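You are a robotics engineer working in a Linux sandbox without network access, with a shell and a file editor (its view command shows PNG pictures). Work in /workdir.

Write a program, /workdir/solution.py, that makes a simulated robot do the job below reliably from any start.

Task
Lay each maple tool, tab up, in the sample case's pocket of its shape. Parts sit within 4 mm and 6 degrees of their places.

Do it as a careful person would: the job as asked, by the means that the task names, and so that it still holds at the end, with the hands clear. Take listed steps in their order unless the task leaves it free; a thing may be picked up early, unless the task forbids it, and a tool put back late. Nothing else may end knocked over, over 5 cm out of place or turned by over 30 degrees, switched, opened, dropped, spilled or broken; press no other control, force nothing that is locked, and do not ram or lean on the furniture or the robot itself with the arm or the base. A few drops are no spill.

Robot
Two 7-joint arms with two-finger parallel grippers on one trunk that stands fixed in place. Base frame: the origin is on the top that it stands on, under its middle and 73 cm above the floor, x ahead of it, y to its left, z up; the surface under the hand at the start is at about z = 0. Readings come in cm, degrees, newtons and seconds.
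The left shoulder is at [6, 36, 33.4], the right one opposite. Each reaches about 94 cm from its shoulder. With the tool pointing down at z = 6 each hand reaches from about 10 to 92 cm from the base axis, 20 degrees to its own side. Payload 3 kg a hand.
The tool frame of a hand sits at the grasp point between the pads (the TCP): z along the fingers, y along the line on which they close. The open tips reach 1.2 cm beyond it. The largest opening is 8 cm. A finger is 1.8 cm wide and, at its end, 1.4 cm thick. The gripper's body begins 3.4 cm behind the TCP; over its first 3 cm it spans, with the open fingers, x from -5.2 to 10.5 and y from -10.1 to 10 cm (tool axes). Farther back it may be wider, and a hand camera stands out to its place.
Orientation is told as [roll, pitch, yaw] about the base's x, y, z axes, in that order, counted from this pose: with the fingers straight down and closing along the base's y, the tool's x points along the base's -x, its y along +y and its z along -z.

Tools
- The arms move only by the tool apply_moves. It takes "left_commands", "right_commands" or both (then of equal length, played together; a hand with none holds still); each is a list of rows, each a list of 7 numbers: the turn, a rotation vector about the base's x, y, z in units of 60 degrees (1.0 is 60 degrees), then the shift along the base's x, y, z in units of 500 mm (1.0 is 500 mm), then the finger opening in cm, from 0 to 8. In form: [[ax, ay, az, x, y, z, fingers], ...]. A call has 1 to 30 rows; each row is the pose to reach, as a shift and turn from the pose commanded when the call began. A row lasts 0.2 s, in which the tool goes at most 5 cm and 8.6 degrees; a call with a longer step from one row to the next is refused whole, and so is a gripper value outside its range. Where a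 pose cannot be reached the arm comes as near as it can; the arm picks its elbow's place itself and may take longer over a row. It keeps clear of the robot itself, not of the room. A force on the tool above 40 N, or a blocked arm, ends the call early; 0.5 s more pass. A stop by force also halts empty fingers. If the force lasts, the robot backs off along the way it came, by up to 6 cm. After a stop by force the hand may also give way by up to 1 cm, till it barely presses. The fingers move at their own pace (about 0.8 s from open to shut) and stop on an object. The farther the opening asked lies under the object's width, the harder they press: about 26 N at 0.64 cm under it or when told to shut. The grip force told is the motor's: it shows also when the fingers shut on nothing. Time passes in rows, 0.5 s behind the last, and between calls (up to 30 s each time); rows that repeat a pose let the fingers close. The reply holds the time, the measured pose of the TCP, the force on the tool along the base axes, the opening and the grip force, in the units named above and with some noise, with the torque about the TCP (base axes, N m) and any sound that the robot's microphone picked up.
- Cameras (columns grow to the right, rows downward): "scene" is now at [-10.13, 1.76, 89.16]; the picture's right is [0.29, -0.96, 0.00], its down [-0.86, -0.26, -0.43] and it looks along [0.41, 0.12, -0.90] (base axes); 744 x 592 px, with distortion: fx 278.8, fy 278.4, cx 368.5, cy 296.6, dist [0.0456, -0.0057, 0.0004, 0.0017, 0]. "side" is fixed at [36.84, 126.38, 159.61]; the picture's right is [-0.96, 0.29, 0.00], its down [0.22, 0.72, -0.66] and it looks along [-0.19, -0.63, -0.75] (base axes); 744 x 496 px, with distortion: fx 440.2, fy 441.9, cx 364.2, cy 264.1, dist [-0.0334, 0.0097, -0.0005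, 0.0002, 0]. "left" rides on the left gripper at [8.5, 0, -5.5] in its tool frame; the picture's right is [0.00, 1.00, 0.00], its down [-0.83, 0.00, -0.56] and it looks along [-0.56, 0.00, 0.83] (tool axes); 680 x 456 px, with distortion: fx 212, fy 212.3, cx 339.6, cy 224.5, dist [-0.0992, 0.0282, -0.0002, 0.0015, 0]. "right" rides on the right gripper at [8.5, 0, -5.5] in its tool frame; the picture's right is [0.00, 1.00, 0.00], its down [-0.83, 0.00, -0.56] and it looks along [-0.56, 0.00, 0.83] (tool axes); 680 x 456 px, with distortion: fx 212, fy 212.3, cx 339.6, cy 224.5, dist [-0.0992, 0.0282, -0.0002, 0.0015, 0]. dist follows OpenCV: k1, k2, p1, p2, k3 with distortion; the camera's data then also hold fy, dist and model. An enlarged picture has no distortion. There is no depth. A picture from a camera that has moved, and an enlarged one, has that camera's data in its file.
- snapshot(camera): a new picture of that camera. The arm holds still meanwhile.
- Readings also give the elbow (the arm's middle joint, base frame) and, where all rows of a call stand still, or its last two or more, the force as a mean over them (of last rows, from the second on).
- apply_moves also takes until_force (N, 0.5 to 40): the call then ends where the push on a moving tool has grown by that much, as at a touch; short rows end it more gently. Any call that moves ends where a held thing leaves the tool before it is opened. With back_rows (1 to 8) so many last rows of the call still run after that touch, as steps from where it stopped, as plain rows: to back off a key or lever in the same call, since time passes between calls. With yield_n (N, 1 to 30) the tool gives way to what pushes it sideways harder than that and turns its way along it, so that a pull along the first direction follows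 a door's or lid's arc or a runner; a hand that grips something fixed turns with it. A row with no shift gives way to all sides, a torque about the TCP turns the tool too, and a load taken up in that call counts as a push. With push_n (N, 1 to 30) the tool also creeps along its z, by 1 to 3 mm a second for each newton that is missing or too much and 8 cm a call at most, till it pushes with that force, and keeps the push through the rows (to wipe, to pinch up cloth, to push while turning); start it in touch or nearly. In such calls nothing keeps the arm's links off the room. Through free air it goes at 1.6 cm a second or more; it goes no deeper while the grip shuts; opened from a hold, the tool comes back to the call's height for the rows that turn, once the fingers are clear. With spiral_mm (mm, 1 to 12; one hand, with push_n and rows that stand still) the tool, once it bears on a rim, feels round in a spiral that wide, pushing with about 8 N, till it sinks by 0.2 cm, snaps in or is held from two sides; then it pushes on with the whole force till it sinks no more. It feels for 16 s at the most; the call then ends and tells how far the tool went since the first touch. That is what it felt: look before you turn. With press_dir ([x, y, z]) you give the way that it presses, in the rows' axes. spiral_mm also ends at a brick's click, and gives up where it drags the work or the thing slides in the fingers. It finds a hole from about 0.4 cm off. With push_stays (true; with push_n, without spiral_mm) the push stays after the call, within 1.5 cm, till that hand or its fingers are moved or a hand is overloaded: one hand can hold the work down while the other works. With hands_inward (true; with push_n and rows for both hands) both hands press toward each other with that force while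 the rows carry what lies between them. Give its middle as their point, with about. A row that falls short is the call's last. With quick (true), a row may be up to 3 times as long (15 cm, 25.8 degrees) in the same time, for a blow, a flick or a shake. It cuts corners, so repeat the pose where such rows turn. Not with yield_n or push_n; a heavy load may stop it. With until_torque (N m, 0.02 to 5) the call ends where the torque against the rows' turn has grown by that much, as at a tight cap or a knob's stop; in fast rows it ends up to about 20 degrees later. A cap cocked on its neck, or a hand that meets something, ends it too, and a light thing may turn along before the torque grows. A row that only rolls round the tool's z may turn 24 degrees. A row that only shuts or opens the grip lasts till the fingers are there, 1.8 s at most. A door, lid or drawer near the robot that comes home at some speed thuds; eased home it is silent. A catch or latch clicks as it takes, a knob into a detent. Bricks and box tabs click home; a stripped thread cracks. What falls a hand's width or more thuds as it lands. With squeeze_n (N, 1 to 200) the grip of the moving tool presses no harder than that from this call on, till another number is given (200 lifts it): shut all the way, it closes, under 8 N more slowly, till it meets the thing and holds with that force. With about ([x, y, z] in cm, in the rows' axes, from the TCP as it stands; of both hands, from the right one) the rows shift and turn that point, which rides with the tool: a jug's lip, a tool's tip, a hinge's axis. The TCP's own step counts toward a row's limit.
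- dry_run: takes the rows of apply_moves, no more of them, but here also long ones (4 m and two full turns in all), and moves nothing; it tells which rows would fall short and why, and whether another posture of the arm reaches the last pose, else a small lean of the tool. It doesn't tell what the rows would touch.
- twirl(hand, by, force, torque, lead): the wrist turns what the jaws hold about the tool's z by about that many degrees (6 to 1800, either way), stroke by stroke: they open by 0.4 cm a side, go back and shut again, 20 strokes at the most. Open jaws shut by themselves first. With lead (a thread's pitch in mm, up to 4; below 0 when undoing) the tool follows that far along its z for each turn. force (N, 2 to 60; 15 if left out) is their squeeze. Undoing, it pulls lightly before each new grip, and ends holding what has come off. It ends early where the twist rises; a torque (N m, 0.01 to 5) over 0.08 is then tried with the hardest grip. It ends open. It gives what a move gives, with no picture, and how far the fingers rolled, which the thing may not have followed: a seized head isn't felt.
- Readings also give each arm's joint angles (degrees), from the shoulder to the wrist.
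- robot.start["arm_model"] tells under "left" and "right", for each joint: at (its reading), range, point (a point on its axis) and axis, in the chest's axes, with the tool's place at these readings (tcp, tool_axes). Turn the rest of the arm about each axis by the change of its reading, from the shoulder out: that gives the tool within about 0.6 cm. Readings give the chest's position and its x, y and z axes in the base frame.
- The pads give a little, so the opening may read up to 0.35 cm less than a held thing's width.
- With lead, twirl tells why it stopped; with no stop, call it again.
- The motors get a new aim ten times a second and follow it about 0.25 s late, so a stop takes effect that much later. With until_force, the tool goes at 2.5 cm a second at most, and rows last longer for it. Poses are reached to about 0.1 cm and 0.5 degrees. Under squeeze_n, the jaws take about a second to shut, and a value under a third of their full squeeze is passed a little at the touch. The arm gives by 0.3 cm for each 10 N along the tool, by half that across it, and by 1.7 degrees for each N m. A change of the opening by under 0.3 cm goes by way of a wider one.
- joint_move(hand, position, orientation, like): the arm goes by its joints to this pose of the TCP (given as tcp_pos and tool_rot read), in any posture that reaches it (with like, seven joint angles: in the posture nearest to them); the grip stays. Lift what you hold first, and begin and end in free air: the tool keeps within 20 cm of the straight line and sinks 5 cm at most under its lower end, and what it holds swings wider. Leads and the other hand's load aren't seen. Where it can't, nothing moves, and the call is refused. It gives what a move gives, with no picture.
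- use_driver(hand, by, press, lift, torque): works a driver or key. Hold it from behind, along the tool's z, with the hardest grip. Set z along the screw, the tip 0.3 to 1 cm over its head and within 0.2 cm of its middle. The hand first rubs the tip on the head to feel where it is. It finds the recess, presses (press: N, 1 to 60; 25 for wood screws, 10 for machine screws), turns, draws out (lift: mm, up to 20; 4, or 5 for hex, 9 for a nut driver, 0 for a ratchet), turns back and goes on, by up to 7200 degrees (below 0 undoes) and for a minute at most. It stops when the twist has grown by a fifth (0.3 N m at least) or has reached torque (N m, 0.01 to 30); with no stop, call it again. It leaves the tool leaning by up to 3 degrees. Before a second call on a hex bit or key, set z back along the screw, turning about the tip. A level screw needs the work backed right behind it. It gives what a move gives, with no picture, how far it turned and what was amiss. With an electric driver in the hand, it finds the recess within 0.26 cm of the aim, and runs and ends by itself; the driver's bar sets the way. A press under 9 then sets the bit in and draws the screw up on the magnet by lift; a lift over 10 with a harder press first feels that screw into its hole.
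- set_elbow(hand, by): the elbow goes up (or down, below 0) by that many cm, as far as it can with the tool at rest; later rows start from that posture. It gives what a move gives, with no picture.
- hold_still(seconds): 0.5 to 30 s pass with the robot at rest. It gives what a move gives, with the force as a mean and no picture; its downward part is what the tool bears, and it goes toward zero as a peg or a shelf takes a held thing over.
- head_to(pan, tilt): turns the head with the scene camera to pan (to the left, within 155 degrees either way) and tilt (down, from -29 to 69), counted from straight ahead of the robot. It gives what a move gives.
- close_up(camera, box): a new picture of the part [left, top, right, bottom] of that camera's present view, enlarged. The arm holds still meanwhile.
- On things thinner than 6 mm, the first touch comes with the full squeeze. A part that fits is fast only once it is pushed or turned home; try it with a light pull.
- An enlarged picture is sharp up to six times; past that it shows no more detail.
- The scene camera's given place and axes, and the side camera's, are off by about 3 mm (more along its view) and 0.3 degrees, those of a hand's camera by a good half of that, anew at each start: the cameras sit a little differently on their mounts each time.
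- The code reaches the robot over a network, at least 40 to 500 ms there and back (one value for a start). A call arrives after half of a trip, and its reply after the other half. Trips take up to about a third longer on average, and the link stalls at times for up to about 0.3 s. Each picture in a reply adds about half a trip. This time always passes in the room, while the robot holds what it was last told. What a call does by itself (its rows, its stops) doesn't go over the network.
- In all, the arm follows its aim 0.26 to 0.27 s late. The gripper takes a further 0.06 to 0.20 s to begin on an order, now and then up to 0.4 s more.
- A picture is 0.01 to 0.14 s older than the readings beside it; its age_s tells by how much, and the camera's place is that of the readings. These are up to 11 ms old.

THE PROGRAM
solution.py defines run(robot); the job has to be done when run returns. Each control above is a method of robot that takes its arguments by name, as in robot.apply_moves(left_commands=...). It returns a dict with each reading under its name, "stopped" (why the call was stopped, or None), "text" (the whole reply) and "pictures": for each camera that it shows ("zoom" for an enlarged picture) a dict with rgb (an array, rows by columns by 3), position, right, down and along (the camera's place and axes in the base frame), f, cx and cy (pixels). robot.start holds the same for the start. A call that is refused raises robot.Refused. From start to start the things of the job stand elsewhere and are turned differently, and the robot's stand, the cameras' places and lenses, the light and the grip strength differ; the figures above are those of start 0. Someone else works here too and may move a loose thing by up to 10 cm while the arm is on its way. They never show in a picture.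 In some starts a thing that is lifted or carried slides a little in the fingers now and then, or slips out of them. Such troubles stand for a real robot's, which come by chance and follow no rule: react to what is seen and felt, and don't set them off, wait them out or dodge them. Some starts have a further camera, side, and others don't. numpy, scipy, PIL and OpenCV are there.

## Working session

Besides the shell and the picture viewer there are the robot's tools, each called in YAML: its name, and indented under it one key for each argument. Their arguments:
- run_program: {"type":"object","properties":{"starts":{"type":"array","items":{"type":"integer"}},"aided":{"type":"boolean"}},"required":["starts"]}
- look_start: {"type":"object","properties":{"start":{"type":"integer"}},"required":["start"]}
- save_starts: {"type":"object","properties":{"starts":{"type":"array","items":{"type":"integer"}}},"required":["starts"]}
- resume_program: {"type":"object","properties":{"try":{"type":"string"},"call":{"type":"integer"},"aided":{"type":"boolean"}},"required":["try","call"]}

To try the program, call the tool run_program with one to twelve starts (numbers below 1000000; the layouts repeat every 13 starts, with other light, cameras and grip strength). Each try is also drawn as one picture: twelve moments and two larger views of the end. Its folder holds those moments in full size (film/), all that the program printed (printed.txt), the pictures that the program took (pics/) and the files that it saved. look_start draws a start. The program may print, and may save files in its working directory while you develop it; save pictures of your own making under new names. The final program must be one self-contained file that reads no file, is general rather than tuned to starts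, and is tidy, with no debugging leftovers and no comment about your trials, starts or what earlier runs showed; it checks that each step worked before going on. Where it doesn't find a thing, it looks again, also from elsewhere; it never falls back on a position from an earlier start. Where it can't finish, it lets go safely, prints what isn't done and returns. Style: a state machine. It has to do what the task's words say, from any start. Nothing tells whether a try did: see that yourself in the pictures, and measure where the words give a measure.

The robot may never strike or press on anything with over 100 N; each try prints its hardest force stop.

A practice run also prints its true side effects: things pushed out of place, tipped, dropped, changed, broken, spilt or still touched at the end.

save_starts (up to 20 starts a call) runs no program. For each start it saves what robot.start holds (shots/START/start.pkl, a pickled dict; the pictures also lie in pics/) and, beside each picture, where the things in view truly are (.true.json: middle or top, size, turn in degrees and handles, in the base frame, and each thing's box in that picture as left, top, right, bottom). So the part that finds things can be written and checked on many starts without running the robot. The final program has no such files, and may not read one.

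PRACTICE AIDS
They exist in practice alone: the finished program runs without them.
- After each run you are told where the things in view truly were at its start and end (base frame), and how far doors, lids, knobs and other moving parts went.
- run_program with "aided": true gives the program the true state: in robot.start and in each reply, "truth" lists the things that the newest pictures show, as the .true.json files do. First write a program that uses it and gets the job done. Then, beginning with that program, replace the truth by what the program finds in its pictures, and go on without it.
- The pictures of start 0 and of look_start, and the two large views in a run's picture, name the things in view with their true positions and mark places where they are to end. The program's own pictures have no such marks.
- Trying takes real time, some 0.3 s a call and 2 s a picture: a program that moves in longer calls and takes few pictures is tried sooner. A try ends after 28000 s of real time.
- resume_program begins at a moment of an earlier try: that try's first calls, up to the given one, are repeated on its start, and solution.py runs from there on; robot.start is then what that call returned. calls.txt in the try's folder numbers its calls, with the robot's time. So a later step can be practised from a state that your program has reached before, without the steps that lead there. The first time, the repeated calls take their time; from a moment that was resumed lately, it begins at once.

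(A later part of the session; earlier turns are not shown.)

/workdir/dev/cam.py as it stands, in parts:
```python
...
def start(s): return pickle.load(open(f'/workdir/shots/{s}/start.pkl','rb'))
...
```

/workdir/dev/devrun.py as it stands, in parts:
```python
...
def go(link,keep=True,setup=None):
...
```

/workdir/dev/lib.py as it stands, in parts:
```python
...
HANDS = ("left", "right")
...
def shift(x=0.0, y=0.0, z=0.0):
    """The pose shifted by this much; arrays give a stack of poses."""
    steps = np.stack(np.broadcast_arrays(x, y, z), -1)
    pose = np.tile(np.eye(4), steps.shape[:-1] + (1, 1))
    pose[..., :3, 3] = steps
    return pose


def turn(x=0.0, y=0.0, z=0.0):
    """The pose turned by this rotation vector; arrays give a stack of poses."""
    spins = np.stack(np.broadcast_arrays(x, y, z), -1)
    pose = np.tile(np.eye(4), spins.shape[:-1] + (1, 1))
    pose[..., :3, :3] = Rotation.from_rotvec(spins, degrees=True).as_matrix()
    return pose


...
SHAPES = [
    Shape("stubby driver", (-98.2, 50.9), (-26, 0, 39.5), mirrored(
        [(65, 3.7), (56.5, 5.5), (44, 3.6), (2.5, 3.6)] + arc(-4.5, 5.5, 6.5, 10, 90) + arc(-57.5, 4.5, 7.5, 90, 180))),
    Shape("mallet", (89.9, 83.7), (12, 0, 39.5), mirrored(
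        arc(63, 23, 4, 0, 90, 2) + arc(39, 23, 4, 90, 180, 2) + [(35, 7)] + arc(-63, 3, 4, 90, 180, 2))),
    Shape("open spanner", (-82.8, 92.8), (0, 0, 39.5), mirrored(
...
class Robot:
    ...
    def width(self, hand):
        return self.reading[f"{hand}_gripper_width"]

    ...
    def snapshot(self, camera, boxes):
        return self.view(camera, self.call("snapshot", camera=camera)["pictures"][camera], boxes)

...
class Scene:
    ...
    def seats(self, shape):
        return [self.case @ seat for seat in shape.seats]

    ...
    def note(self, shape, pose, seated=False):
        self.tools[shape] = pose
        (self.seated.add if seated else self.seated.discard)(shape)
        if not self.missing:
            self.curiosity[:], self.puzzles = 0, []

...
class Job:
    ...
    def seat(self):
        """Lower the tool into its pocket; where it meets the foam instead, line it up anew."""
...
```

```bash
cd /workdir; cat src/40_robot.py src/45_look.py src/55_scene.py src/58_observer.py
```

```text
# ---------------------------------------------------------------- driving the robot

class Setback(Exception):
    """A step did not work."""


class NoWay(Setback):
    """An arm stands in free air, but finds no way to where it should go."""


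def rows_between(start, poses, stride):
    """The poses, with more of them in between so that no row is longer than the stride allows."""
    rows = []
    for a, b in zip([start] + list(poses), poses):
        distance, angle = apart(a, b)
        rows += between(a, b, int(max(distance / stride, angle / (2.4 * stride))) + 1)
    return rows


class Robot:
    """The robot's controls in terms of poses, and its latest readings."""

    def __init__(self, link):
        self.link, self.reading = link, dict(link.start)
        self.jaws = {hand: 8.0 for hand in HANDS}
        self.mounts = {hand: inverse(self.tcp(hand)) @ Camera(link.start["pictures"][hand]).pose for hand in HANDS}
        self.mounts["scene"] = np.eye(4)
        self.rng = np.random.default_rng(0)

    def call(self, control, **arguments):
        try:
            reply = getattr(self.link, control)(**arguments)
        except self.link.Refused as refusal:
            raise Setback(f"{control} was refused: {refusal}") from refusal
        self.reading.update(reply)
        return reply

    def joints(self, hand):
        return np.array(self.reading[f"{hand}_joint angles"], float)

    def tcp(self, hand):
        pose = shift(*self.reading[f"{hand}_tcp_pos"])
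        pose[:3, :3] = Rotation.from_euler("xyz", self.reading[f"{hand}_tool_rot"], degrees=True).as_matrix()
        return pose @ FINGERS_DOWN

    def width(self, hand):
        return self.reading[f"{hand}_gripper_width"]

    def force(self, hand):
        return np.array(self.reading[f"{hand}_force"], float)

    def space(self, hand, boxes):
        return Space(hand, boxes, self.joints(other(hand)))

    def rows(self, hand, poses):
        """The command for these poses. Its turns run on without a jump past half a revolution."""
        rows, spin = [], np.zeros(3)
        for pose in poses:
            step, short = difference(self.tcp(hand), pose)
            spin = min(short, short - 360 * unit(short), key=lambda way: np.linalg.norm(way - spin))
            rows.append(np.r_[spin / 60, step / 50, self.jaws[hand]].tolist())
        return {f"{hand}_commands": rows}

    def glide(self, hand, poses, stride=3.0, **guards):
        """Move the hand through the poses. Gives the reason if it was stopped."""
        rows = rows_between(self.tcp(hand), poses, stride)
        for part in np.array_split(rows, len(rows) // 31 + 1):
            stopped = self.call("apply_moves", **self.rows(hand, part), **guards)["stopped"]
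            if stopped:
                return stopped
        return None

    def move(self, hand, poses, stride=3.0, **guards):
        """Move the hand through poses that should be free."""
        stopped = self.glide(hand, poses, stride, **guards)
        if stopped:
            raise Setback(f"the {hand} hand was stopped: {stopped}")
        distance, angle = apart(self.tcp(hand), poses[-1])
        if distance > 0.8 or angle > 3:
            raise Setback(f"the {hand} hand fell short by {distance:.1f} cm and {angle:.0f} degrees")

    def rehearse(self, hand, poses):
        """Make sure that the robot itself finds these poses in reach."""
        verdict = self.call("dry_run", **self.rows(hand, poses))["text"]
        if "fall short" in verdict:
            raise Setback(verdict)

    def settle(self, hand, pose, point):
        """Bring the hand to a pose nearby, so that what it holds at `point` is within a hair of its place."""
        for share in (1, 0.8, 0.6, 0.6):
            step, spin = difference(self.tcp(hand) @ shift(*point), pose @ shift(*point))
            if np.linalg.norm(step[:2]) < 0.05 and abs(step[2]) < 0.2 and np.abs(spin).max() < 0.5:
                break
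            step, spin = difference(self.tcp(hand), pose)
            self.move(hand, [nudged(self.tcp(hand), share * step, share * spin)], stride=1.5)

    def set_jaws(self, hand, opening):
        self.jaws[hand] = float(np.clip(opening, 0, 8))
        self.call("apply_moves", **self.rows(hand, [self.tcp(hand)] * 2))

    def travel(self, hand, goal, boxes, carried):
        """Take the arm to a posture along a free route."""
        arm = ARMS[hand]
        for _ in range(4):
            route = self.space(hand, boxes).route(self.joints(hand), goal, carried, self.rng)
            if route is not None and self.follow_route(hand, route):
                return
        raise NoWay(f"the {hand} arm found no way to {arm.tcp(goal)[:3, 3].round()}")

    def follow_route(self, hand, route):
        """Go through the postures. Tells whether the arm kept to them."""
        arm = ARMS[hand]
        for a, b in zip(route, route[1:]):
            for joints in np.linspace(a, b, int(np.abs((b - a) * ROUTE_WEIGHTS).max() / 50) + 2)[1:]:
                pose = arm.tcp(joints)
                angles = Rotation.from_matrix((pose @ FINGERS_DOWN)[:3, :3]).as_euler("xyz", degrees=True)
                try:
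                    reply = self.call("joint_move", hand=hand, position=pose[:3, 3].tolist(),
                                      orientation=angles.tolist(), like=joints.tolist())
                except Setback:
                    return False
                if reply["stopped"]:
                    raise Setback(f"the {hand} arm was stopped: {reply['stopped']}")
                frames = arm.frames([joints, self.joints(hand)])
                if np.linalg.norm(frames[0, :, :3, 3] - frames[1, :, :3, 3], axis=1).max() > 4:
                    return False
        return True

    def in_the_way(self, camera):
        """Spheres over those parts of the robot that can block this camera."""
        parts = [STAND_SPHERES[STAND_SPHERES[:, 2] < 80]]
        for hand in HANDS:
            spheres = hand_spheres(self.width(hand), margin=0.1, camera=hand != camera)
            parts += [ARMS[hand].cover(self.joints(hand), spheres[:0]), placed_spheres(self.tcp(hand), spheres)]
        return np.vstack(parts)

    def view(self, camera, picture, boxes):
        carrier = self.tcp(camera) if camera in HANDS else Camera(picture).pose
        return View(picture, carrier, self.mounts[camera], boxes, self.in_the_way(camera))

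    def snapshot(self, camera, boxes):
        return self.view(camera, self.call("snapshot", camera=camera)["pictures"][camera], boxes)

    def close_up(self, camera, lens, points, boxes):
        """An enlarged picture round these points; `lens` is the camera as it stands."""
        pixels = lens.project(points)
        middle = (pixels.min(0) + pixels.max(0)) / 2
        half = lens.size * np.clip((np.ptp(pixels, axis=0) / lens.size).max() / 2, 1 / 12, 1 / 2)
        middle = np.clip(middle, half, lens.size - half)
        reply = self.call("close_up", camera=camera, box=np.r_[middle - half, middle + half].astype(int).tolist())
        return self.view(camera, reply["pictures"]["zoom"], boxes)

    def lens(self, hand, tcp=None):
        """The hand's camera, with the hand as it stands or at this pose."""
        tcp = self.tcp(hand) if tcp is None else tcp
        return Camera(self.link.start["pictures"][hand], tcp @ self.mounts[hand])


# ---------------------------------------------------------------- choosing where to look from

def viewpoints(robot, space, targets, distances, slants, count=150):
    """Free postures, drawn at random, in which the hand's camera looks at one of the target points."""
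    hand, rng = space.arm.hand, robot.rng
    spheres = hand_spheres(robot.jaws[hand])
    cameras = np.array([shift(*targets[rng.integers(len(targets))]) @ turn(z=rng.uniform(0, 360))
                        @ turn(y=rng.uniform(*slants)) @ shift(z=rng.uniform(*distances))
                        @ turn(x=180) @ turn(z=rng.uniform(0, 360)) @ turn(x=-20) for _ in range(count)])
    poses = cameras @ inverse(robot.mounts[hand])
    poses = poses[(space.hand_clearance(poses, spheres) > 2.5) & (poses[:, 2, 3] > 7)]
    joints, owners = space.arm.postures(poses)
    effort = np.linalg.norm((joints - robot.joints(hand)) * ROUTE_WEIGHTS, axis=1) / 60 + strain(joints)
    order = np.argsort(effort)
    order = order[space.clearance(joints[order], spheres) > 2] if len(order) else order
    order = order[np.sort(np.unique(owners[order], return_index=True)[1])]
    return joints[order], effort[order]


def in_sight_from(robot, hand, joints, points, boxes):
    """Which points the hand's camera would see in this posture."""
    lens = robot.lens(hand, ARMS[hand].tcp(joints))
    spheres = ARMS[hand].cover(joints, hand_spheres(robot.jaws[hand], camera=False))
    seen = lens.frames(points, border=30)
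    seen[seen] = ~hidden(lens.eye, points[seen], boxes, spheres)
    return seen


# ---------------------------------------------------------------- what is known of the table

class Scene:
    """The case, the leaflet, the tools that have been found, and the places that are worth a look."""

    def __init__(self):
        self.case = self.leaflet = None
        self.tools, self.seated, self.puzzles = {}, set(), []
        (left, front), (right, back) = TABLE_LOW + 1, TABLE_HIGH
        self.cells = np.mgrid[left:right:2, front:back:2, 0:1].reshape(3, -1).T
        self.cells[(np.abs(self.cells[:, :2]) < CASE_HALF).all(1), 2] = FOAM_TOP
        self.curiosity = np.ones(len(self.cells))

    @property
    def missing(self):
        return [shape for shape in SHAPES if shape not in self.tools]

    def put_case(self, case):
        for shape in self.seated:
            self.tools[shape] = case @ inverse(self.case) @ self.tools[shape]
        self.case = case

    def seats(self, shape):
        return [self.case @ seat for seat in shape.seats]

    def furniture(self):
        wall = Box(self.case, [-300, TABLE_HIGH[1], 0], [300, TABLE_HIGH[1] + 30, 200])
        return case_boxes(self.case) + [wall] + (leaflet_boxes(self.leaflet) if self.leaflet is not None else [])

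    def boxes(self, without=None, margin=0.1):
        return self.furniture() + [box for shape, pose in self.tools.items() if shape is not without
                                   for box in shape.boxes(pose, margin)]

    def litter(self, ceiling):
        """Boxes over the table and the foam, where a tool may lie unknown, but no higher than the ceiling."""
        return [Box(self.case, [*TABLE_LOW, -5], [*TABLE_HIGH, min(TAB_TOP, ceiling)]),
                Box(self.case, [*-CASE_HALF, -5], [*CASE_HALF, min(FOAM_TOP + TAB_TOP + 1.5, ceiling)])]

    def over_case(self, points):
        return (np.abs(place(inverse(self.case), points)[..., :2]) < CASE_HALF - CASE_RIM).all(-1)

    def ground(self, view, pixels):
        """Where the rays through these pixels meet the foam or the table; not a number if they miss both."""
        foam, table = view.on_level(pixels, FOAM_TOP), view.on_level(pixels, 0)
        local = place(inverse(self.case), table)[:, :2]
        table[((local < TABLE_LOW - 3) | (local > TABLE_HIGH + 3)).any(1)] = np.nan
        return np.where(self.over_case(foam)[:, None], foam, table)

    def stray_wood(self, view):
        """Where the picture shows wood that no known tool accounts for."""
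        known = np.zeros(view.wood.shape, np.uint8)
        for shape, pose in self.tools.items():
            if view.frames(place(pose, shape.edge_points), border=-20).any():
                mask = draw_shape(shape, lambda points: view.project(place(pose, points)), view.size)
                margin = (0.3 if shape in self.seated else 0.7) * view.scale(pose[:3, 3]) + 1
                known |= cv2.distanceTransform(1 - mask, cv2.DIST_L2, 3) < margin
        return (view.wood > 0.6) & (known == 0)

    def patches(self, view):
        return wood_patches(view.among(self.furniture()), self.stray_wood(view), self.ground)

    def spots(self):
        return place(self.case, self.cells) + 0.5 * UP

    def note(self, shape, pose, seated=False):
        self.tools[shape] = pose
        (self.seated.add if seated else self.seated.discard)(shape)
        if not self.missing:
            self.curiosity[:], self.puzzles = 0, []

    def lose(self, shape, point):
        """Forget where a tool is; it is likely to be near this point."""
        self.tools.pop(shape, None)
        self.seated.discard(shape)
        distances = np.linalg.norm((self.spots() - point)[:, :2], axis=1)
        self.curiosity = np.maximum(self.curiosity, (distances < 18) + 2 * (distances < 9))


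# ---------------------------------------------------------------- looking for things

def block(middle, half):
    """The corners of a block."""
    return middle + np.array(list(itertools.product((-1, 1), repeat=3))) * half


def parallax(a, b, point):
    """The angle between the lines of sight from two cameras to a point."""
    return np.degrees(np.arccos(np.clip(unit(a[:3, 3] - point) @ unit(b[:3, 3] - point), -1, 1)))


class Observer:
    """Looks with the cameras and keeps the scene up to date."""

    def __init__(self, robot, scene):
        self.robot, self.scene = robot, scene

    def case_close_up(self, lens, case, boxes=()):
        return self.robot.close_up("scene", lens, place(case, block(FOAM_TOP * UP, (20, 15, 0))), boxes)

    def tool_close_up(self, hand, shape, pose):
        points = place(pose, shape.corners)
        frame = block((points.min(0) + points.max(0)) / 2, np.ptp(points, axis=0) / 2 + 0.4)
        return self.robot.close_up(hand, self.robot.lens(hand), frame, self.scene.boxes(without=shape))

    def spot_close_up(self, camera, lens, point):
        return self.robot.close_up(camera, lens, block(point + 1.5 * UP, (9, 9, 1.5)), self.scene.boxes(margin=0.2))

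    def locate_case(self, view):
        """Look for the case in a view from the head. Tells whether it was found."""
        guess = spot_case(view, self.scene.seated)
        case, _, agreement = fit_rim([self.case_close_up(view, guess)], POCKET_RIMS, guess)
        if agreement > CASE_AGREEMENT:
            self.scene.put_case(case)
        return agreement > CASE_AGREEMENT

    def locate_leaflet(self, view):
        guess = spot_leaflet(view, self.scene.case)
        frame = place(guess @ LEAFLET_BOARD, block(15 * UP, (25, 0, 19)))
        close = self.robot.close_up("scene", view, frame, case_boxes(self.scene.case))
        pose, _, agreement = fit_rim([close], LEAFLET_RIM, guess, ROUGH * [3, 3, 0.1, 1, 1, 3],
                                     reaches=(2.5, 1.5, 0.8, 0.4))
        if agreement > 0.3:
            self.scene.leaflet = pose

    def confirm_seated(self, views, shape):
        """Note the tool as seated if the views show it down in its pocket. Tells whether they do."""
        seat = self.scene.seats(shape)[0]
        match = fit_shape([view.among(self.scene.boxes(without=shape)) for view in views], shape.sunk(), seat)
        distance, angle = apart(match.pose, seat)
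        seated = match.good(seen=0.25) and distance < 0.28 and angle < 4
        if seated:
            self.scene.note(shape, seat, seated=True)
        return seated

    def patch_near(self, view, point, reach):
        return next((patch for patch in self.scene.patches(view)
                     if np.linalg.norm((patch - point)[:, :2], axis=1).min() < reach), None)

    def identify_flat(self, views, patch):
        """Note the tool that a patch of wood in the last view belongs to, if it lies flat on the table or in its
        pocket. Tells whether it does."""
        scene, middle = self.scene, patch.mean(0)
        if scene.over_case(middle):
            return any(self.confirm_seated(views, shape) for shape in scene.missing
                       if np.linalg.norm(scene.seats(shape)[0][:3, 3] - middle) < 8)
        matches = [fit_shape(views, shape, pose) for shape, pose in flat_poses(views[-1], patch, SHAPES, 6)]
        best = max(matches, key=lambda match: match.score, default=None)
        if best is None or not best.good(seen=0.55):
            return False
        scene.note(best.shape, best.pose)
        return True

    def identify_stray(self, views, point):
        """Note the missing tool that the views show near a point, however it lies. Tells whether there is one."""
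        scene, carving = self.scene, Carving(point)
        for view in views:
            carving.add(view, scene.stray_wood(view))
        matches = [fit_shape(views, shape, pose, FREE, WIDE_REACHES)
                   for shape in scene.missing for pose in carving.poses(shape, 8, self.robot.rng)]
        best = max(matches, key=lambda match: match.score, default=None)
        if best is None or not best.good(seen=0.3, agreement=0.72):
            return False
        pose = best.pose
        for level in (0, FOAM_TOP):
            if slant(pose) < 4 and abs(pose[2, 3] - level) < 0.3:
                pose = shift(*pose[:2, 3], level) @ turn(z=heading(pose))
        seats = [seat for seat in scene.seats(best.shape) if np.less(apart(pose, seat), (0.35, 4)).all()]
        scene.note(best.shape, seats[0] if seats else pose, seated=bool(seats))
        return True

    def look(self, camera):
        """Find the tools in this camera's sight that are not accounted for."""
        scene, tried = self.scene, []
        view = self.robot.snapshot(camera, [])
        while len(tried) < 3 * len(SHAPES):
            points = [patch.mean(0) for patch in scene.patches(view) if view.scale(patch[0]) > 2]
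            points = [point for point in points if all(np.linalg.norm(point - old) > 1.5 for old in tried)]
            if not points:
                break
            tried.append(points[0])
            close = self.spot_close_up(camera, view, points[0])
            patch = self.patch_near(close, points[0], 3)
            if patch is not None and not self.identify_flat([close], patch) and scene.missing:
                scene.puzzles = [old for old in scene.puzzles if np.linalg.norm(old - points[0]) > 5] + points[:1]
        spots = scene.spots()
        scene.curiosity[view.among(scene.boxes(margin=0.7)).sees(spots) & (view.scale(spots) > 2)] = 0

    def viewpoint(self, hands, points, weights, distances, slants, earlier=()):
        """The hand and posture that show most of the weighted points, unlike the earlier views; or None."""
        robot, boxes, options = self.robot, self.scene.boxes(), []
        targets = points[robot.rng.choice(len(points), 100, p=weights / weights.sum())]
        for hand in hands:
            for joints, effort in zip(*viewpoints(robot, Space(hand, boxes), targets, distances, slants)):
                camera = robot.lens(hand, ARMS[hand].tcp(joints)).pose
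                novelty = min([2, *(np.hypot(parallax(camera, view.pose, points.mean(0)) / 25,
                                             apart(camera, view.pose)[1] / 150) for view in earlier)]) ** 2
                worth = weights[in_sight_from(robot, hand, joints, points, boxes)].sum() * novelty
                options.append((worth / (8 + effort), hand, joints))
        worth, hand, joints = max(options, key=lambda option: option[0], default=(0, None, None))
        return (hand, joints) if worth > 0 else None
```

```bash
cd /workdir; cat > dev/exp.py <<'EOF'
"""runs from a resumed moment"""
import devrun
from lib import *
def resumed(link,case,setup=None):
    link.start=dict(link.start);link.start['pictures']={h:link.snapshot(camera=h)['pictures'][h] for h in HANDS}
    def s(J,l):
        for h in HANDS: J.robot.jaws[h]=round(J.robot.width(h),1)
        l.snapshot(camera='scene');J.scene.case=case
        for sh in SHAPES:
            t=l.T.get('maple '+sh.name);seat=J.scene.seats(sh)[0]
            if t and abs(t['centre'][2]-6.4)<.15 and np.linalg.norm(seat[:2,3]-t['centre'][:2])<.5: J.scene.note(sh,seat,True)
        if setup: setup(J,l)
    devrun.go(link,setup=s)
EOF
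cat > solution.py <<'EOF'
import sys; sys.path.insert(0,'/workdir/dev')
import exp
from lib import *
def run(link): exp.resumed(link,shift(32.5,-10)@turn(z=-90))
EOF
python dev/build.py; cat dev/spy.py dev/sum.py dev/lg.py; cat src/10_shapes.py | cut -c1-150
```

```text
import pickle,numpy as np,time
class Spy:
    """dev wrapper: logs calls, keeps pictures and truth"""
    def __init__(s,link):
        s._l=link;s.Refused=link.Refused;s.start=link.start;s.f=open('log.txt','w');s.T={};s.n=0;s.pics=[];s.limit=900;s._u(link.start)
    def _u(s,r):
        for t in r.get('truth',[]): s.T[t['name']]=t
    def note(s,*a): print('   #',*a,file=s.f,flush=True)
    def __getattr__(s,name):
        fn=getattr(s._l,name)
        def call(**k):
            h=k.get('hand') or k.get('camera') or ('left' if 'left_commands' in k else 'right')
            a={}
            for x,v in k.items():
                if x.endswith('commands'): a['rows']=len(v);a['last']=(np.array(v[-1])*[60,60,60,50,50,50,1]).round(2).tolist()
                elif x not in('hand','camera'): a[x]=np.round(v,1).tolist()
            try: r=fn(**k)
            except s.Refused as e:
                print('REFUSED',name,h,a,e,file=s.f,flush=True);raise
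            if name=='dry_run': print('dry',h,a,r['text'][:300].replace('\n','|'),file=s.f,flush=True);return r
            s.n+=1;s._u(r)
            if s.n>s.limit: raise RuntimeError('dev call limit')
            o=[r.get(h+x) for x in('_tcp_pos','_tool_rot','_joint angles','_gripper_width','_force')] if h in('left','right') else []
            extra=[l for l in r['text'].split('\n') if l and not l.startswith(('left_','right_','t:','chest','head pan'))] if name not in('snapshot','close_up') else ''
            print(s.n,r.get('t'),name,h,a,'->',*o,r.get('stopped') or '',extra or '',file=s.f,flush=True)
            return r
        return call
"""summary of runs: python sum.py RUN..."""
import sys,re,glob
for pat in sys.argv[1:]:
  for d in sorted(glob.glob(f'/workdir/runs/{pat}*')):
    print('==',d.split('/')[-1]);n=0;last=''
    for l in open(d+'/log.txt'):
        m=re.match(r'(\d+) ',l)
        if m: n=int(m.group(1))
        if re.search(r'PLAN|SETBACK|REFUSED|# cpu|Error',l):
            l=re.sub(r' +',' ',l.strip()).replace('# ','').replace('; the commanded pose is now the measured one','')
            if 'REFUSED' in l: l='REFUSED '+re.sub(r".*'like': ",'',l)[:60]
            if 'PLAN' in l and '4.62' in l and 'level' in l: l=' '.join(l.split(' to ')[:1])
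            if l!=last: print(n,l[:170])
            last=l
"""compact log: python lg.py RUN from to"""
import sys,re
L=open(f'/workdir/runs/{sys.argv[1]}/log.txt').read().split('\n');a,b=int(sys.argv[2]),int(sys.argv[3]);on=False
for l in L:
    m=re.match(r'(\d+) ',l)
    if m: on=a<=int(m.group(1))<=b
    if on and 'close_up' not in l:
        l=re.sub(r'\["(left|right) joints allow[^"]*",? ?','[',l);l=l.replace(' None','').replace("'",'')
        l=re.sub(r"\{position.*?\} ",'',l);print(re.sub(r' +',' ',l)[:230])


# ---------------------------------------------------------------- the tools and the case

BODY_HEIGHT, TAB_TOP, TAB_THICKNESS = 1.5, 3.5, 0.8
FOAM_TOP, POCKET_FLOOR, POCKET_PLAY = 5.75, 4.62, 0.18
POCKET_DEPTH = FOAM_TOP - POCKET_FLOOR
EDGE_SPACING = 0.2


def arc(x, y, radius, first, last, pieces=None):
    pieces = pieces or int(abs(last - first) / 25) + 1
    angles = np.radians(np.linspace(first, last, pieces + 1))
    return list(zip(x + radius * np.cos(angles), y + radius * np.sin(angles)))


def ring(x, radius, pieces=16):
    return arc(x, 0, radius, 0, 360, pieces)[:-1]


def mirrored(half):
    """The whole outline for the half on the positive side of the x axis."""
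    return half + [(x, -y) for x, y in half[::-1] if abs(y) > 1e-6]


def along_outline(loop, spacing):
    """Evenly spaced points on a closed outline, and its direction at each."""
    points, directions = [], []
    for a, b in zip(loop, np.roll(loop, -1, 0)):
        count = max(round(np.linalg.norm(b - a) / spacing), 1)
        points += [a + (b - a) * (k + 0.5) / count for k in range(count)]
        directions += [unit(b - a)] * count
    return np.array(points), np.array(directions)


class Shape:
    """A tool: a flat body with an upright tab along its x axis. Its frame is under the middle of the body.

    Given in mm: its pocket's place in the case, its tab's middle and length, its outline (anticlockwise), its holes."""

    def __init__(self, name, pocket, tab, outline, holes=(), reversible=False):
        self.name = name
        self.seats = [shift(*np.divide(pocket, 10), POCKET_FLOOR) @ turn(z=spin) for spin in (0, 180)[:1 + reversible]]
        self.outline = np.array(outline) / 10
        self.tab = np.array([tab[0] / 10, tab[1] / 10, (BODY_HEIGHT + TAB_TOP) / 2])
        self.tab_size = np.array([tab[2] / 10, TAB_THICKNESS, TAB_TOP - BODY_HEIGHT])
        self.radius = float(np.linalg.norm(self.outline, axis=1).max())
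        self.corners, self.faces, self.walls = np.zeros((0, 3)), [], np.zeros((0, 4), int)
        self.edge_points, self.edge_directions = np.zeros((0, 3)), np.zeros((0, 3))
        self.add_prism([self.outline] + [np.array(hole) / 10 for hole in holes], (0.03, BODY_HEIGHT - 0.03))
        tab_outline = self.tab[:2] + np.array([(1, 1), (-1, 1), (-1, -1), (1, -1)]) * self.tab_size[:2] / 2
        self.add_prism([tab_outline], (BODY_HEIGHT, TAB_TOP - 0.03))
        self.spheres = np.array([(*point, 0.75, 0.7) for point in along_outline(self.outline, 0.1)[0][::14]])

    def pocket_rim(self):
        """Points on the rim of its pocket, and the rim's direction there, in the case's frame."""
        points, directions = along_outline(self.outline, EDGE_SPACING)
        rim = points + POCKET_PLAY * directions[:, ::-1] * [1, -1]
        foam = rim + 0.2 * directions[:, ::-1] * [1, -1]
        clear = np.linalg.norm(foam[:, None] - points, axis=2).min(1) > POCKET_PLAY + 0.18
        return np.c_[np.insert(rim + self.seats[0][:2, 3], 2, FOAM_TOP, 1), np.insert(directions, 2, 0, 1)][clear]

    def boxes(self, pose, margin=0.0):
        spans = [(np.r_[self.outline.min(0), 0], np.r_[self.outline.max(0), BODY_HEIGHT]),
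                 (self.tab - self.tab_size / 2, self.tab + self.tab_size / 2)]
        return [Box(pose, low - margin, high + margin, brown=True) for low, high in spans]

    def sunk(self):
        """What shows of the tool when it lies in its pocket."""
        shape, outline = copy.deepcopy(self), cKDTree(along_outline(self.outline, 0.02)[0])
        for points in (shape.corners, shape.edge_points):
            outer = outline.query(points[:, :2])[0] < 0.03
            points[outer, 2] = np.maximum(points[outer, 2], POCKET_DEPTH - 0.35)
        return shape

    def add_prism(self, loops, heights):
        faces = [[], []]
        for loop in loops:
            points, directions = along_outline(loop, EDGE_SPACING)
            for face, height in zip(faces, heights):
                face.append(len(self.corners) + np.arange(len(loop)))
                self.corners = np.vstack([self.corners, np.insert(loop, 2, height, 1)])
                self.add_edges(np.insert(points, 2, height, 1), np.insert(directions, 2, 0, 1))
            low, high = faces[0][-1], faces[1][-1]
            self.walls = np.vstack([self.walls, np.c_[low, np.roll(low, 1), np.roll(high, 1), high]])
            sides = unit(np.roll(loop, -1, 0) - loop)
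            sharp = loop[(sides * np.roll(sides, 1, 0)).sum(1) < 0.75]
            uprights = np.array([(*corner, z) for corner in sharp for z in np.arange(heights[0] + 0.2, heights[1], 0.3)])
            self.add_edges(uprights.reshape(-1, 3), np.tile(UP, (len(uprights), 1)))
        self.faces += faces

    def add_edges(self, points, directions):
        self.edge_points = np.vstack([self.edge_points, points])
        self.edge_directions = np.vstack([self.edge_directions, directions])


SHAPES = [
    Shape("stubby driver", (-98.2, 50.9), (-26, 0, 39.5), mirrored(
        [(65, 3.7), (56.5, 5.5), (44, 3.6), (2.5, 3.6)] + arc(-4.5, 5.5, 6.5, 10, 90) + arc(-57.5, 4.5, 7.5, 90, 180))),
    Shape("mallet", (89.9, 83.7), (12, 0, 39.5), mirrored(
        arc(63, 23, 4, 0, 90, 2) + arc(39, 23, 4, 90, 180, 2) + [(35, 7)] + arc(-63, 3, 4, 90, 180, 2))),
    Shape("open spanner", (-82.8, 92.8), (0, 0, 39.5), mirrored(
        [(58.5, 0), (62, 6), (76, 6.2)] + arc(63.3, 0, 14.3, 40, 150) + arc(-59.7, 0, 18.7, 22.5, 140)
        + [(-76, 8.8), (-57.5, 8.5), (-52.3, 0)])),
    Shape("ring spanner", (-99.1, 10.9), (0, 0, 39.5), mirrored(
        arc(51, 0, 11.5, 0, 148) + arc(-47, 0, 15.4, 23, 180)), [ring(-47, 9, 6), ring(51, 6.5, 6)]),
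    Shape("pliers", (100, 19.8), (6, 0, 31), mirrored(
        [(63, 2.8), (31.5, 12.3), (15.8, 14.1), (0, 10.4), (-39.5, 21.4), (-63, 21), (-63, 12.2), (-42, 11.3),
         (-17, 0)])),
    Shape("tape measure", (0.3, 30), (-3.6, 0, 26),
          arc(-4.5, 0, 21, 10, 265) + [(25.4, -21), (25.4, -16), (16.8, -15.5)]),
    Shape("magnifier", (-110.1, -39), (14.5, 0, 32.5), mirrored(
        arc(47, 3, 4, 0, 90, 2) + arc(-28, 0, 23, 18, 180)), [ring(-28, 16.5)]),
    Shape("plumb bob", (-3.5, -15.1), (-5.5, 0, 29), mirrored(
        [(36.4, 1.2), (10.4, 9.6), (-23, 9.6), (-26.5, 5.5), (-36.3, 4.7)])),
    Shape("clamp", (4.9, -60.9), (-7, 18.5, 35),
          arc(12.5, 16.5, 8.5, 0, 90) + arc(-26.5, 16.5, 8.5, 90, 180) + arc(-27, -15, 8, 180, 270)
          + [(-24, -23), (-24, 11.5), (9.5, 11.5), (9.5, -11), (-5, -11), (-5, -17), (9.5, -17), (10, -23),
             (16.5, -22.2), (20.5, -17), (29, -17), (29, -25), (35, -25), (35, -3.5), (29, -3.5), (29, -11),
             (21.3, -11)]),
    Shape("dusting brush", (105, -22.2), (-23, 0, 30), mirrored(
        [(55, 10.3), (33.5, 8.2), (18.4, 8.2), (8, 4.3), (-31.4, 6), (-55, 4.1)])),
    Shape("pocket level", (88.9, -89), (0, 0, 30), mirrored([(38, 10), (-38, 10)]),
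          [ring(-27.5, 5.5, 12), ring(27.5, 5.5, 12)], reversible=True),
    Shape("angle key", (-105.3, -86.8), (1.7, 10, 34),
          [(41.4, 5), (31.5, 15.1)] + arc(-36.2, 9.9, 5.2, 90, 270, 6) + [(27.5, 4.7), (31, 1)]
          + arc(36.2, -9.9, 5.2, 180, 360, 6)),
    Shape("try square", (107.9, -70), (13, 17, 39.5), [(50, 27), (-50, 27), (-50, 7), (31, 7), (31, -27), (50, -27)]),
]


# The case's frame is on the table under its middle: x runs along the hinge to the right, y toward the hinge.
CASE_HALF, CASE_HEIGHT, CASE_RIM = np.array([18.0, 13.1]), 6.4, 1.0
LID_HINGE = shift(0, 13.5, 6.5) @ turn(x=-12)
TABLE_LOW, TABLE_HIGH = np.array([-68.0, -40.0]), np.array([68.0, 45.0])

# The leaflet's frame is on the table under the middle of its board's lower edge, with y pointing away from the reader.
LEAFLET_BOARD, LEAFLET_HALF_WIDTH, LEAFLET_LENGTH, LEAFLET_DEPTH = turn(x=-29.5), 21.0, 30.5, 19.3


def case_boxes(case):
    """The foam, the latch, the four walls, the lid and its handle."""
    (x, y), rim = CASE_HALF, CASE_RIM
    base = [([-x, -y, 0], [x, y, FOAM_TOP]), ([-3, -y - 3.2, 0], [3, -y, 5.8]),
            ([-x, -y, 0], [x, rim - y, CASE_HEIGHT]), ([-x, y - rim, 0], [x, y + 1, CASE_HEIGHT]),
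            ([-x, -y, 0], [rim - x, y, CASE_HEIGHT]), ([x - rim, -y, 0], [x, y, CASE_HEIGHT])]
    lid = [([-x, 0, 0], [x, 4.4, 26.8]), ([-5.8, 4.4, 11.6], [5.8, 8.2, 14.2])]
    return [Box(case, *span) for span in base] + [Box(case @ LID_HINGE, *span, brown=True) for span in lid]


def leaflet_boxes(leaflet):
    """The board, the foot and the wedge between them."""
    half, board = LEAFLET_HALF_WIDTH, leaflet @ LEAFLET_BOARD
    return [Box(board, [-half, -0.1, 0], [half, 0.6, LEAFLET_LENGTH], brown=True),
            Box(leaflet, [-half, 0, 0], [half, LEAFLET_DEPTH, 0.6]),
            Box(board, [-14, 0, 0], [14, 7, 28]), Box(leaflet, [-14, 8, 0], [14, LEAFLET_DEPTH, 13])]


def leaflet_rim():
    """Points on the rim of the leaflet's board, and the rim's direction there."""
    half, length = LEAFLET_HALF_WIDTH, LEAFLET_LENGTH
    outline = along_outline(np.array([(-half, 0.2), (-half, length), (half, length), (half, 0.2)]), 0.4)
    return np.hstack([place(LEAFLET_BOARD, np.insert(part, 1, 0, 1)) for part in outline])
```

resume_program:
  try: "015_start14"
  call: 559
  aided: true

```text
start 14: the program ran to its end; ended at 2687 s after 756 calls; force stops 0; side effects: none; picture: runs/022_start14/film.png
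truly, at the start (base frame, cm): maple open spanner middle [21.9, -36.5, 1.8], turned 150.0 degrees; maple mallet middle [4.6, 20.1, 1.8], turned -108.0 degrees; maple stubby driver middle [11.6, -50.9, 1.8], turned -120.0 degrees; maple tape measure middle [18.6, 29.6, 1.8], turned 45.0 degrees; maple pliers middle [35.6, -40.7, 1.8], turned -93.0 degrees; maple ring spanner middle [19.5, 16.9, 1.8], turned -31.0 degrees; maple plumb bob middle [35.0, 33.4, 1.8], turned 85.0 degrees; maple dusting brush middle [52.8, -25.3, 1.8], turned -55.0 degrees; maple magnifier middle [36.8, -59.6, 1.8], turned -59.0 degrees; maple clamp middle [14.2, -3.1, 1.8], turned 96.0 degrees; maple try square middle [41.9, 14.9, 1.8], turned -79.0 degrees; maple angle key middle [24.1, -51.1, 1.8], turned -122.0 degrees; maple pocket level middle [59.0, -4.3, 1.8], turned -92.0 degrees; sample case lid middle [51.9, -10.0, 18.5], turned to 102.0 degrees (shut 0.0, open 102.0); sample case middle [32.5, -10.0, 3.2], turned -90.0 degrees; sample case latch middle [18.0, -10.0, 3.7], turned to 125.0 degrees (shut 0.0, open 125.0)
truly, at the end (base frame, cm): maple open spanner middle [41.8, -1.7, 6.4], turned -90.0 degrees; maple mallet middle [40.9, -19.1, 6.4], turned -91.0 degrees; maple stubby driver middle [37.6, -0.3, 6.4], turned -90.0 degrees; maple tape measure middle [35.6, -10.0, 6.4], turned -90.0 degrees; maple pliers middle [34.6, -19.9, 6.4], turned -90.0 degrees; maple ring spanner middle [33.7, -0.1, 6.4], turned -90.0 degrees; maple plumb bob middle [31.1, -9.7, 6.4], turned -90.0 degrees; maple dusting brush middle [52.8, -25.3, 1.8], turned -55.0 degrees; maple magnifier middle [28.6, 0.9, 6.4], turned -91.0 degrees; maple clamp middle [26.6, -10.5, 6.4], turned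 -90.0 degrees; maple try square middle [25.6, -20.9, 6.4], turned -90.0 degrees; maple angle key middle [23.8, 0.5, 6.4], turned -90.0 degrees; maple pocket level middle [23.7, -18.7, 6.4], turned -90.0 degrees
truly, parts that move: sample case lid turns from 0 (shut) to 102 (open) degrees: 102 at the start, 102 to 102 on the way, 102 at the end; sample case latch turns from 0 (shut) to 125 (open) degrees: 125 at the start, 125 to 125 on the way, 125 at the end
calibrate: the hands' cameras do not see the case where the head's camera does
calibrate: the hands' cameras do not see the case where the head's camera does
calibrate: the hands' cameras do not see the case where the head's camera does
calibrate: the hands' cameras do not see the case where the head's camera does
calibrate: the hands' cameras do not see the case where the head's camera does
calibrate: the hands' cameras do not see the case where the head's camera does
calibrate: the hands' cameras do not see the case where the head's camera does
calibrate: the hands' cameras do not see the case where the head's camera does
calibrate: the hands' cameras do not see the case where the head's camera does
calibrate: the hands' cameras do not see the case where the head's camera does
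calibrate: the hands' cameras do not see the case where the head's camera does
calibrate: the hands' cameras do not see the case where the head's camera does
The pliers is in its pocket.
approach: the right arm found no way to [ 56. -24.   6.]
approach: the right arm found no way to [ 56. -24.   6.]
approach: the right arm found no way to [ 56. -23.   6.]
approach: the right arm found no way to [ 56. -24.   6.]
The dusting brush is not where it was.
Not in the case: dusting brush.
```

```bash
cd /workdir; python dev/sum.py 022 | tail -40
```

```text
== 022_start14
37 SETBACK calibrate the hands' cameras do not see the case where the head's camera does
530 PLAN pliers left w 0.8 gcost 0.8 slant 10
556 PLAN dusting brush right w 0.8 gcost 13.4 slant 33 to [ 38.21 -38.97 0. ] [ 108. -93. -104. 120. -63. 67. -104.] JOINTS cpu 64.2
574 SETBACK approach the right arm found no way to [ 56. -24. 6.]
593 PLAN dusting brush right w 0.8 gcost 13.3 slant 34 to [ 38.95 -52.85 0. ] [ -70. 89. 75. 119. -60. 66. -102.] JOINTS cpu 61.8
604 SETBACK approach the right arm found no way to [ 56. -24. 6.]
618 PLAN dusting brush right w 0.8 gcost 15.0 slant 34 to [ 37.09 -48.44 0. ] [ 108. -95. -104. 120. -65. 67. -103.] JOINTS cpu 71.4
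641 SETBACK approach the right arm found no way to [ 56. -23. 6.]
659 PLAN dusting brush right w 0.8 gcost 13.1 slant 34 to [ 35.27 -59.82 0. ] [ 108. -94. -103. 119. -64. 70. -102.] JOINTS cpu 78.5
669 SETBACK approach the right arm found no way to [ 56. -24. 6.]
681 PLAN dusting brush right w 2.1 gcost 15.7 slant 8 to [ 40.42 -48.07 0. ] [ 109. -81. -103. 125. -80. 74. -127.] JOINTS cpu 74.3
753 cpu 709.61929567
```

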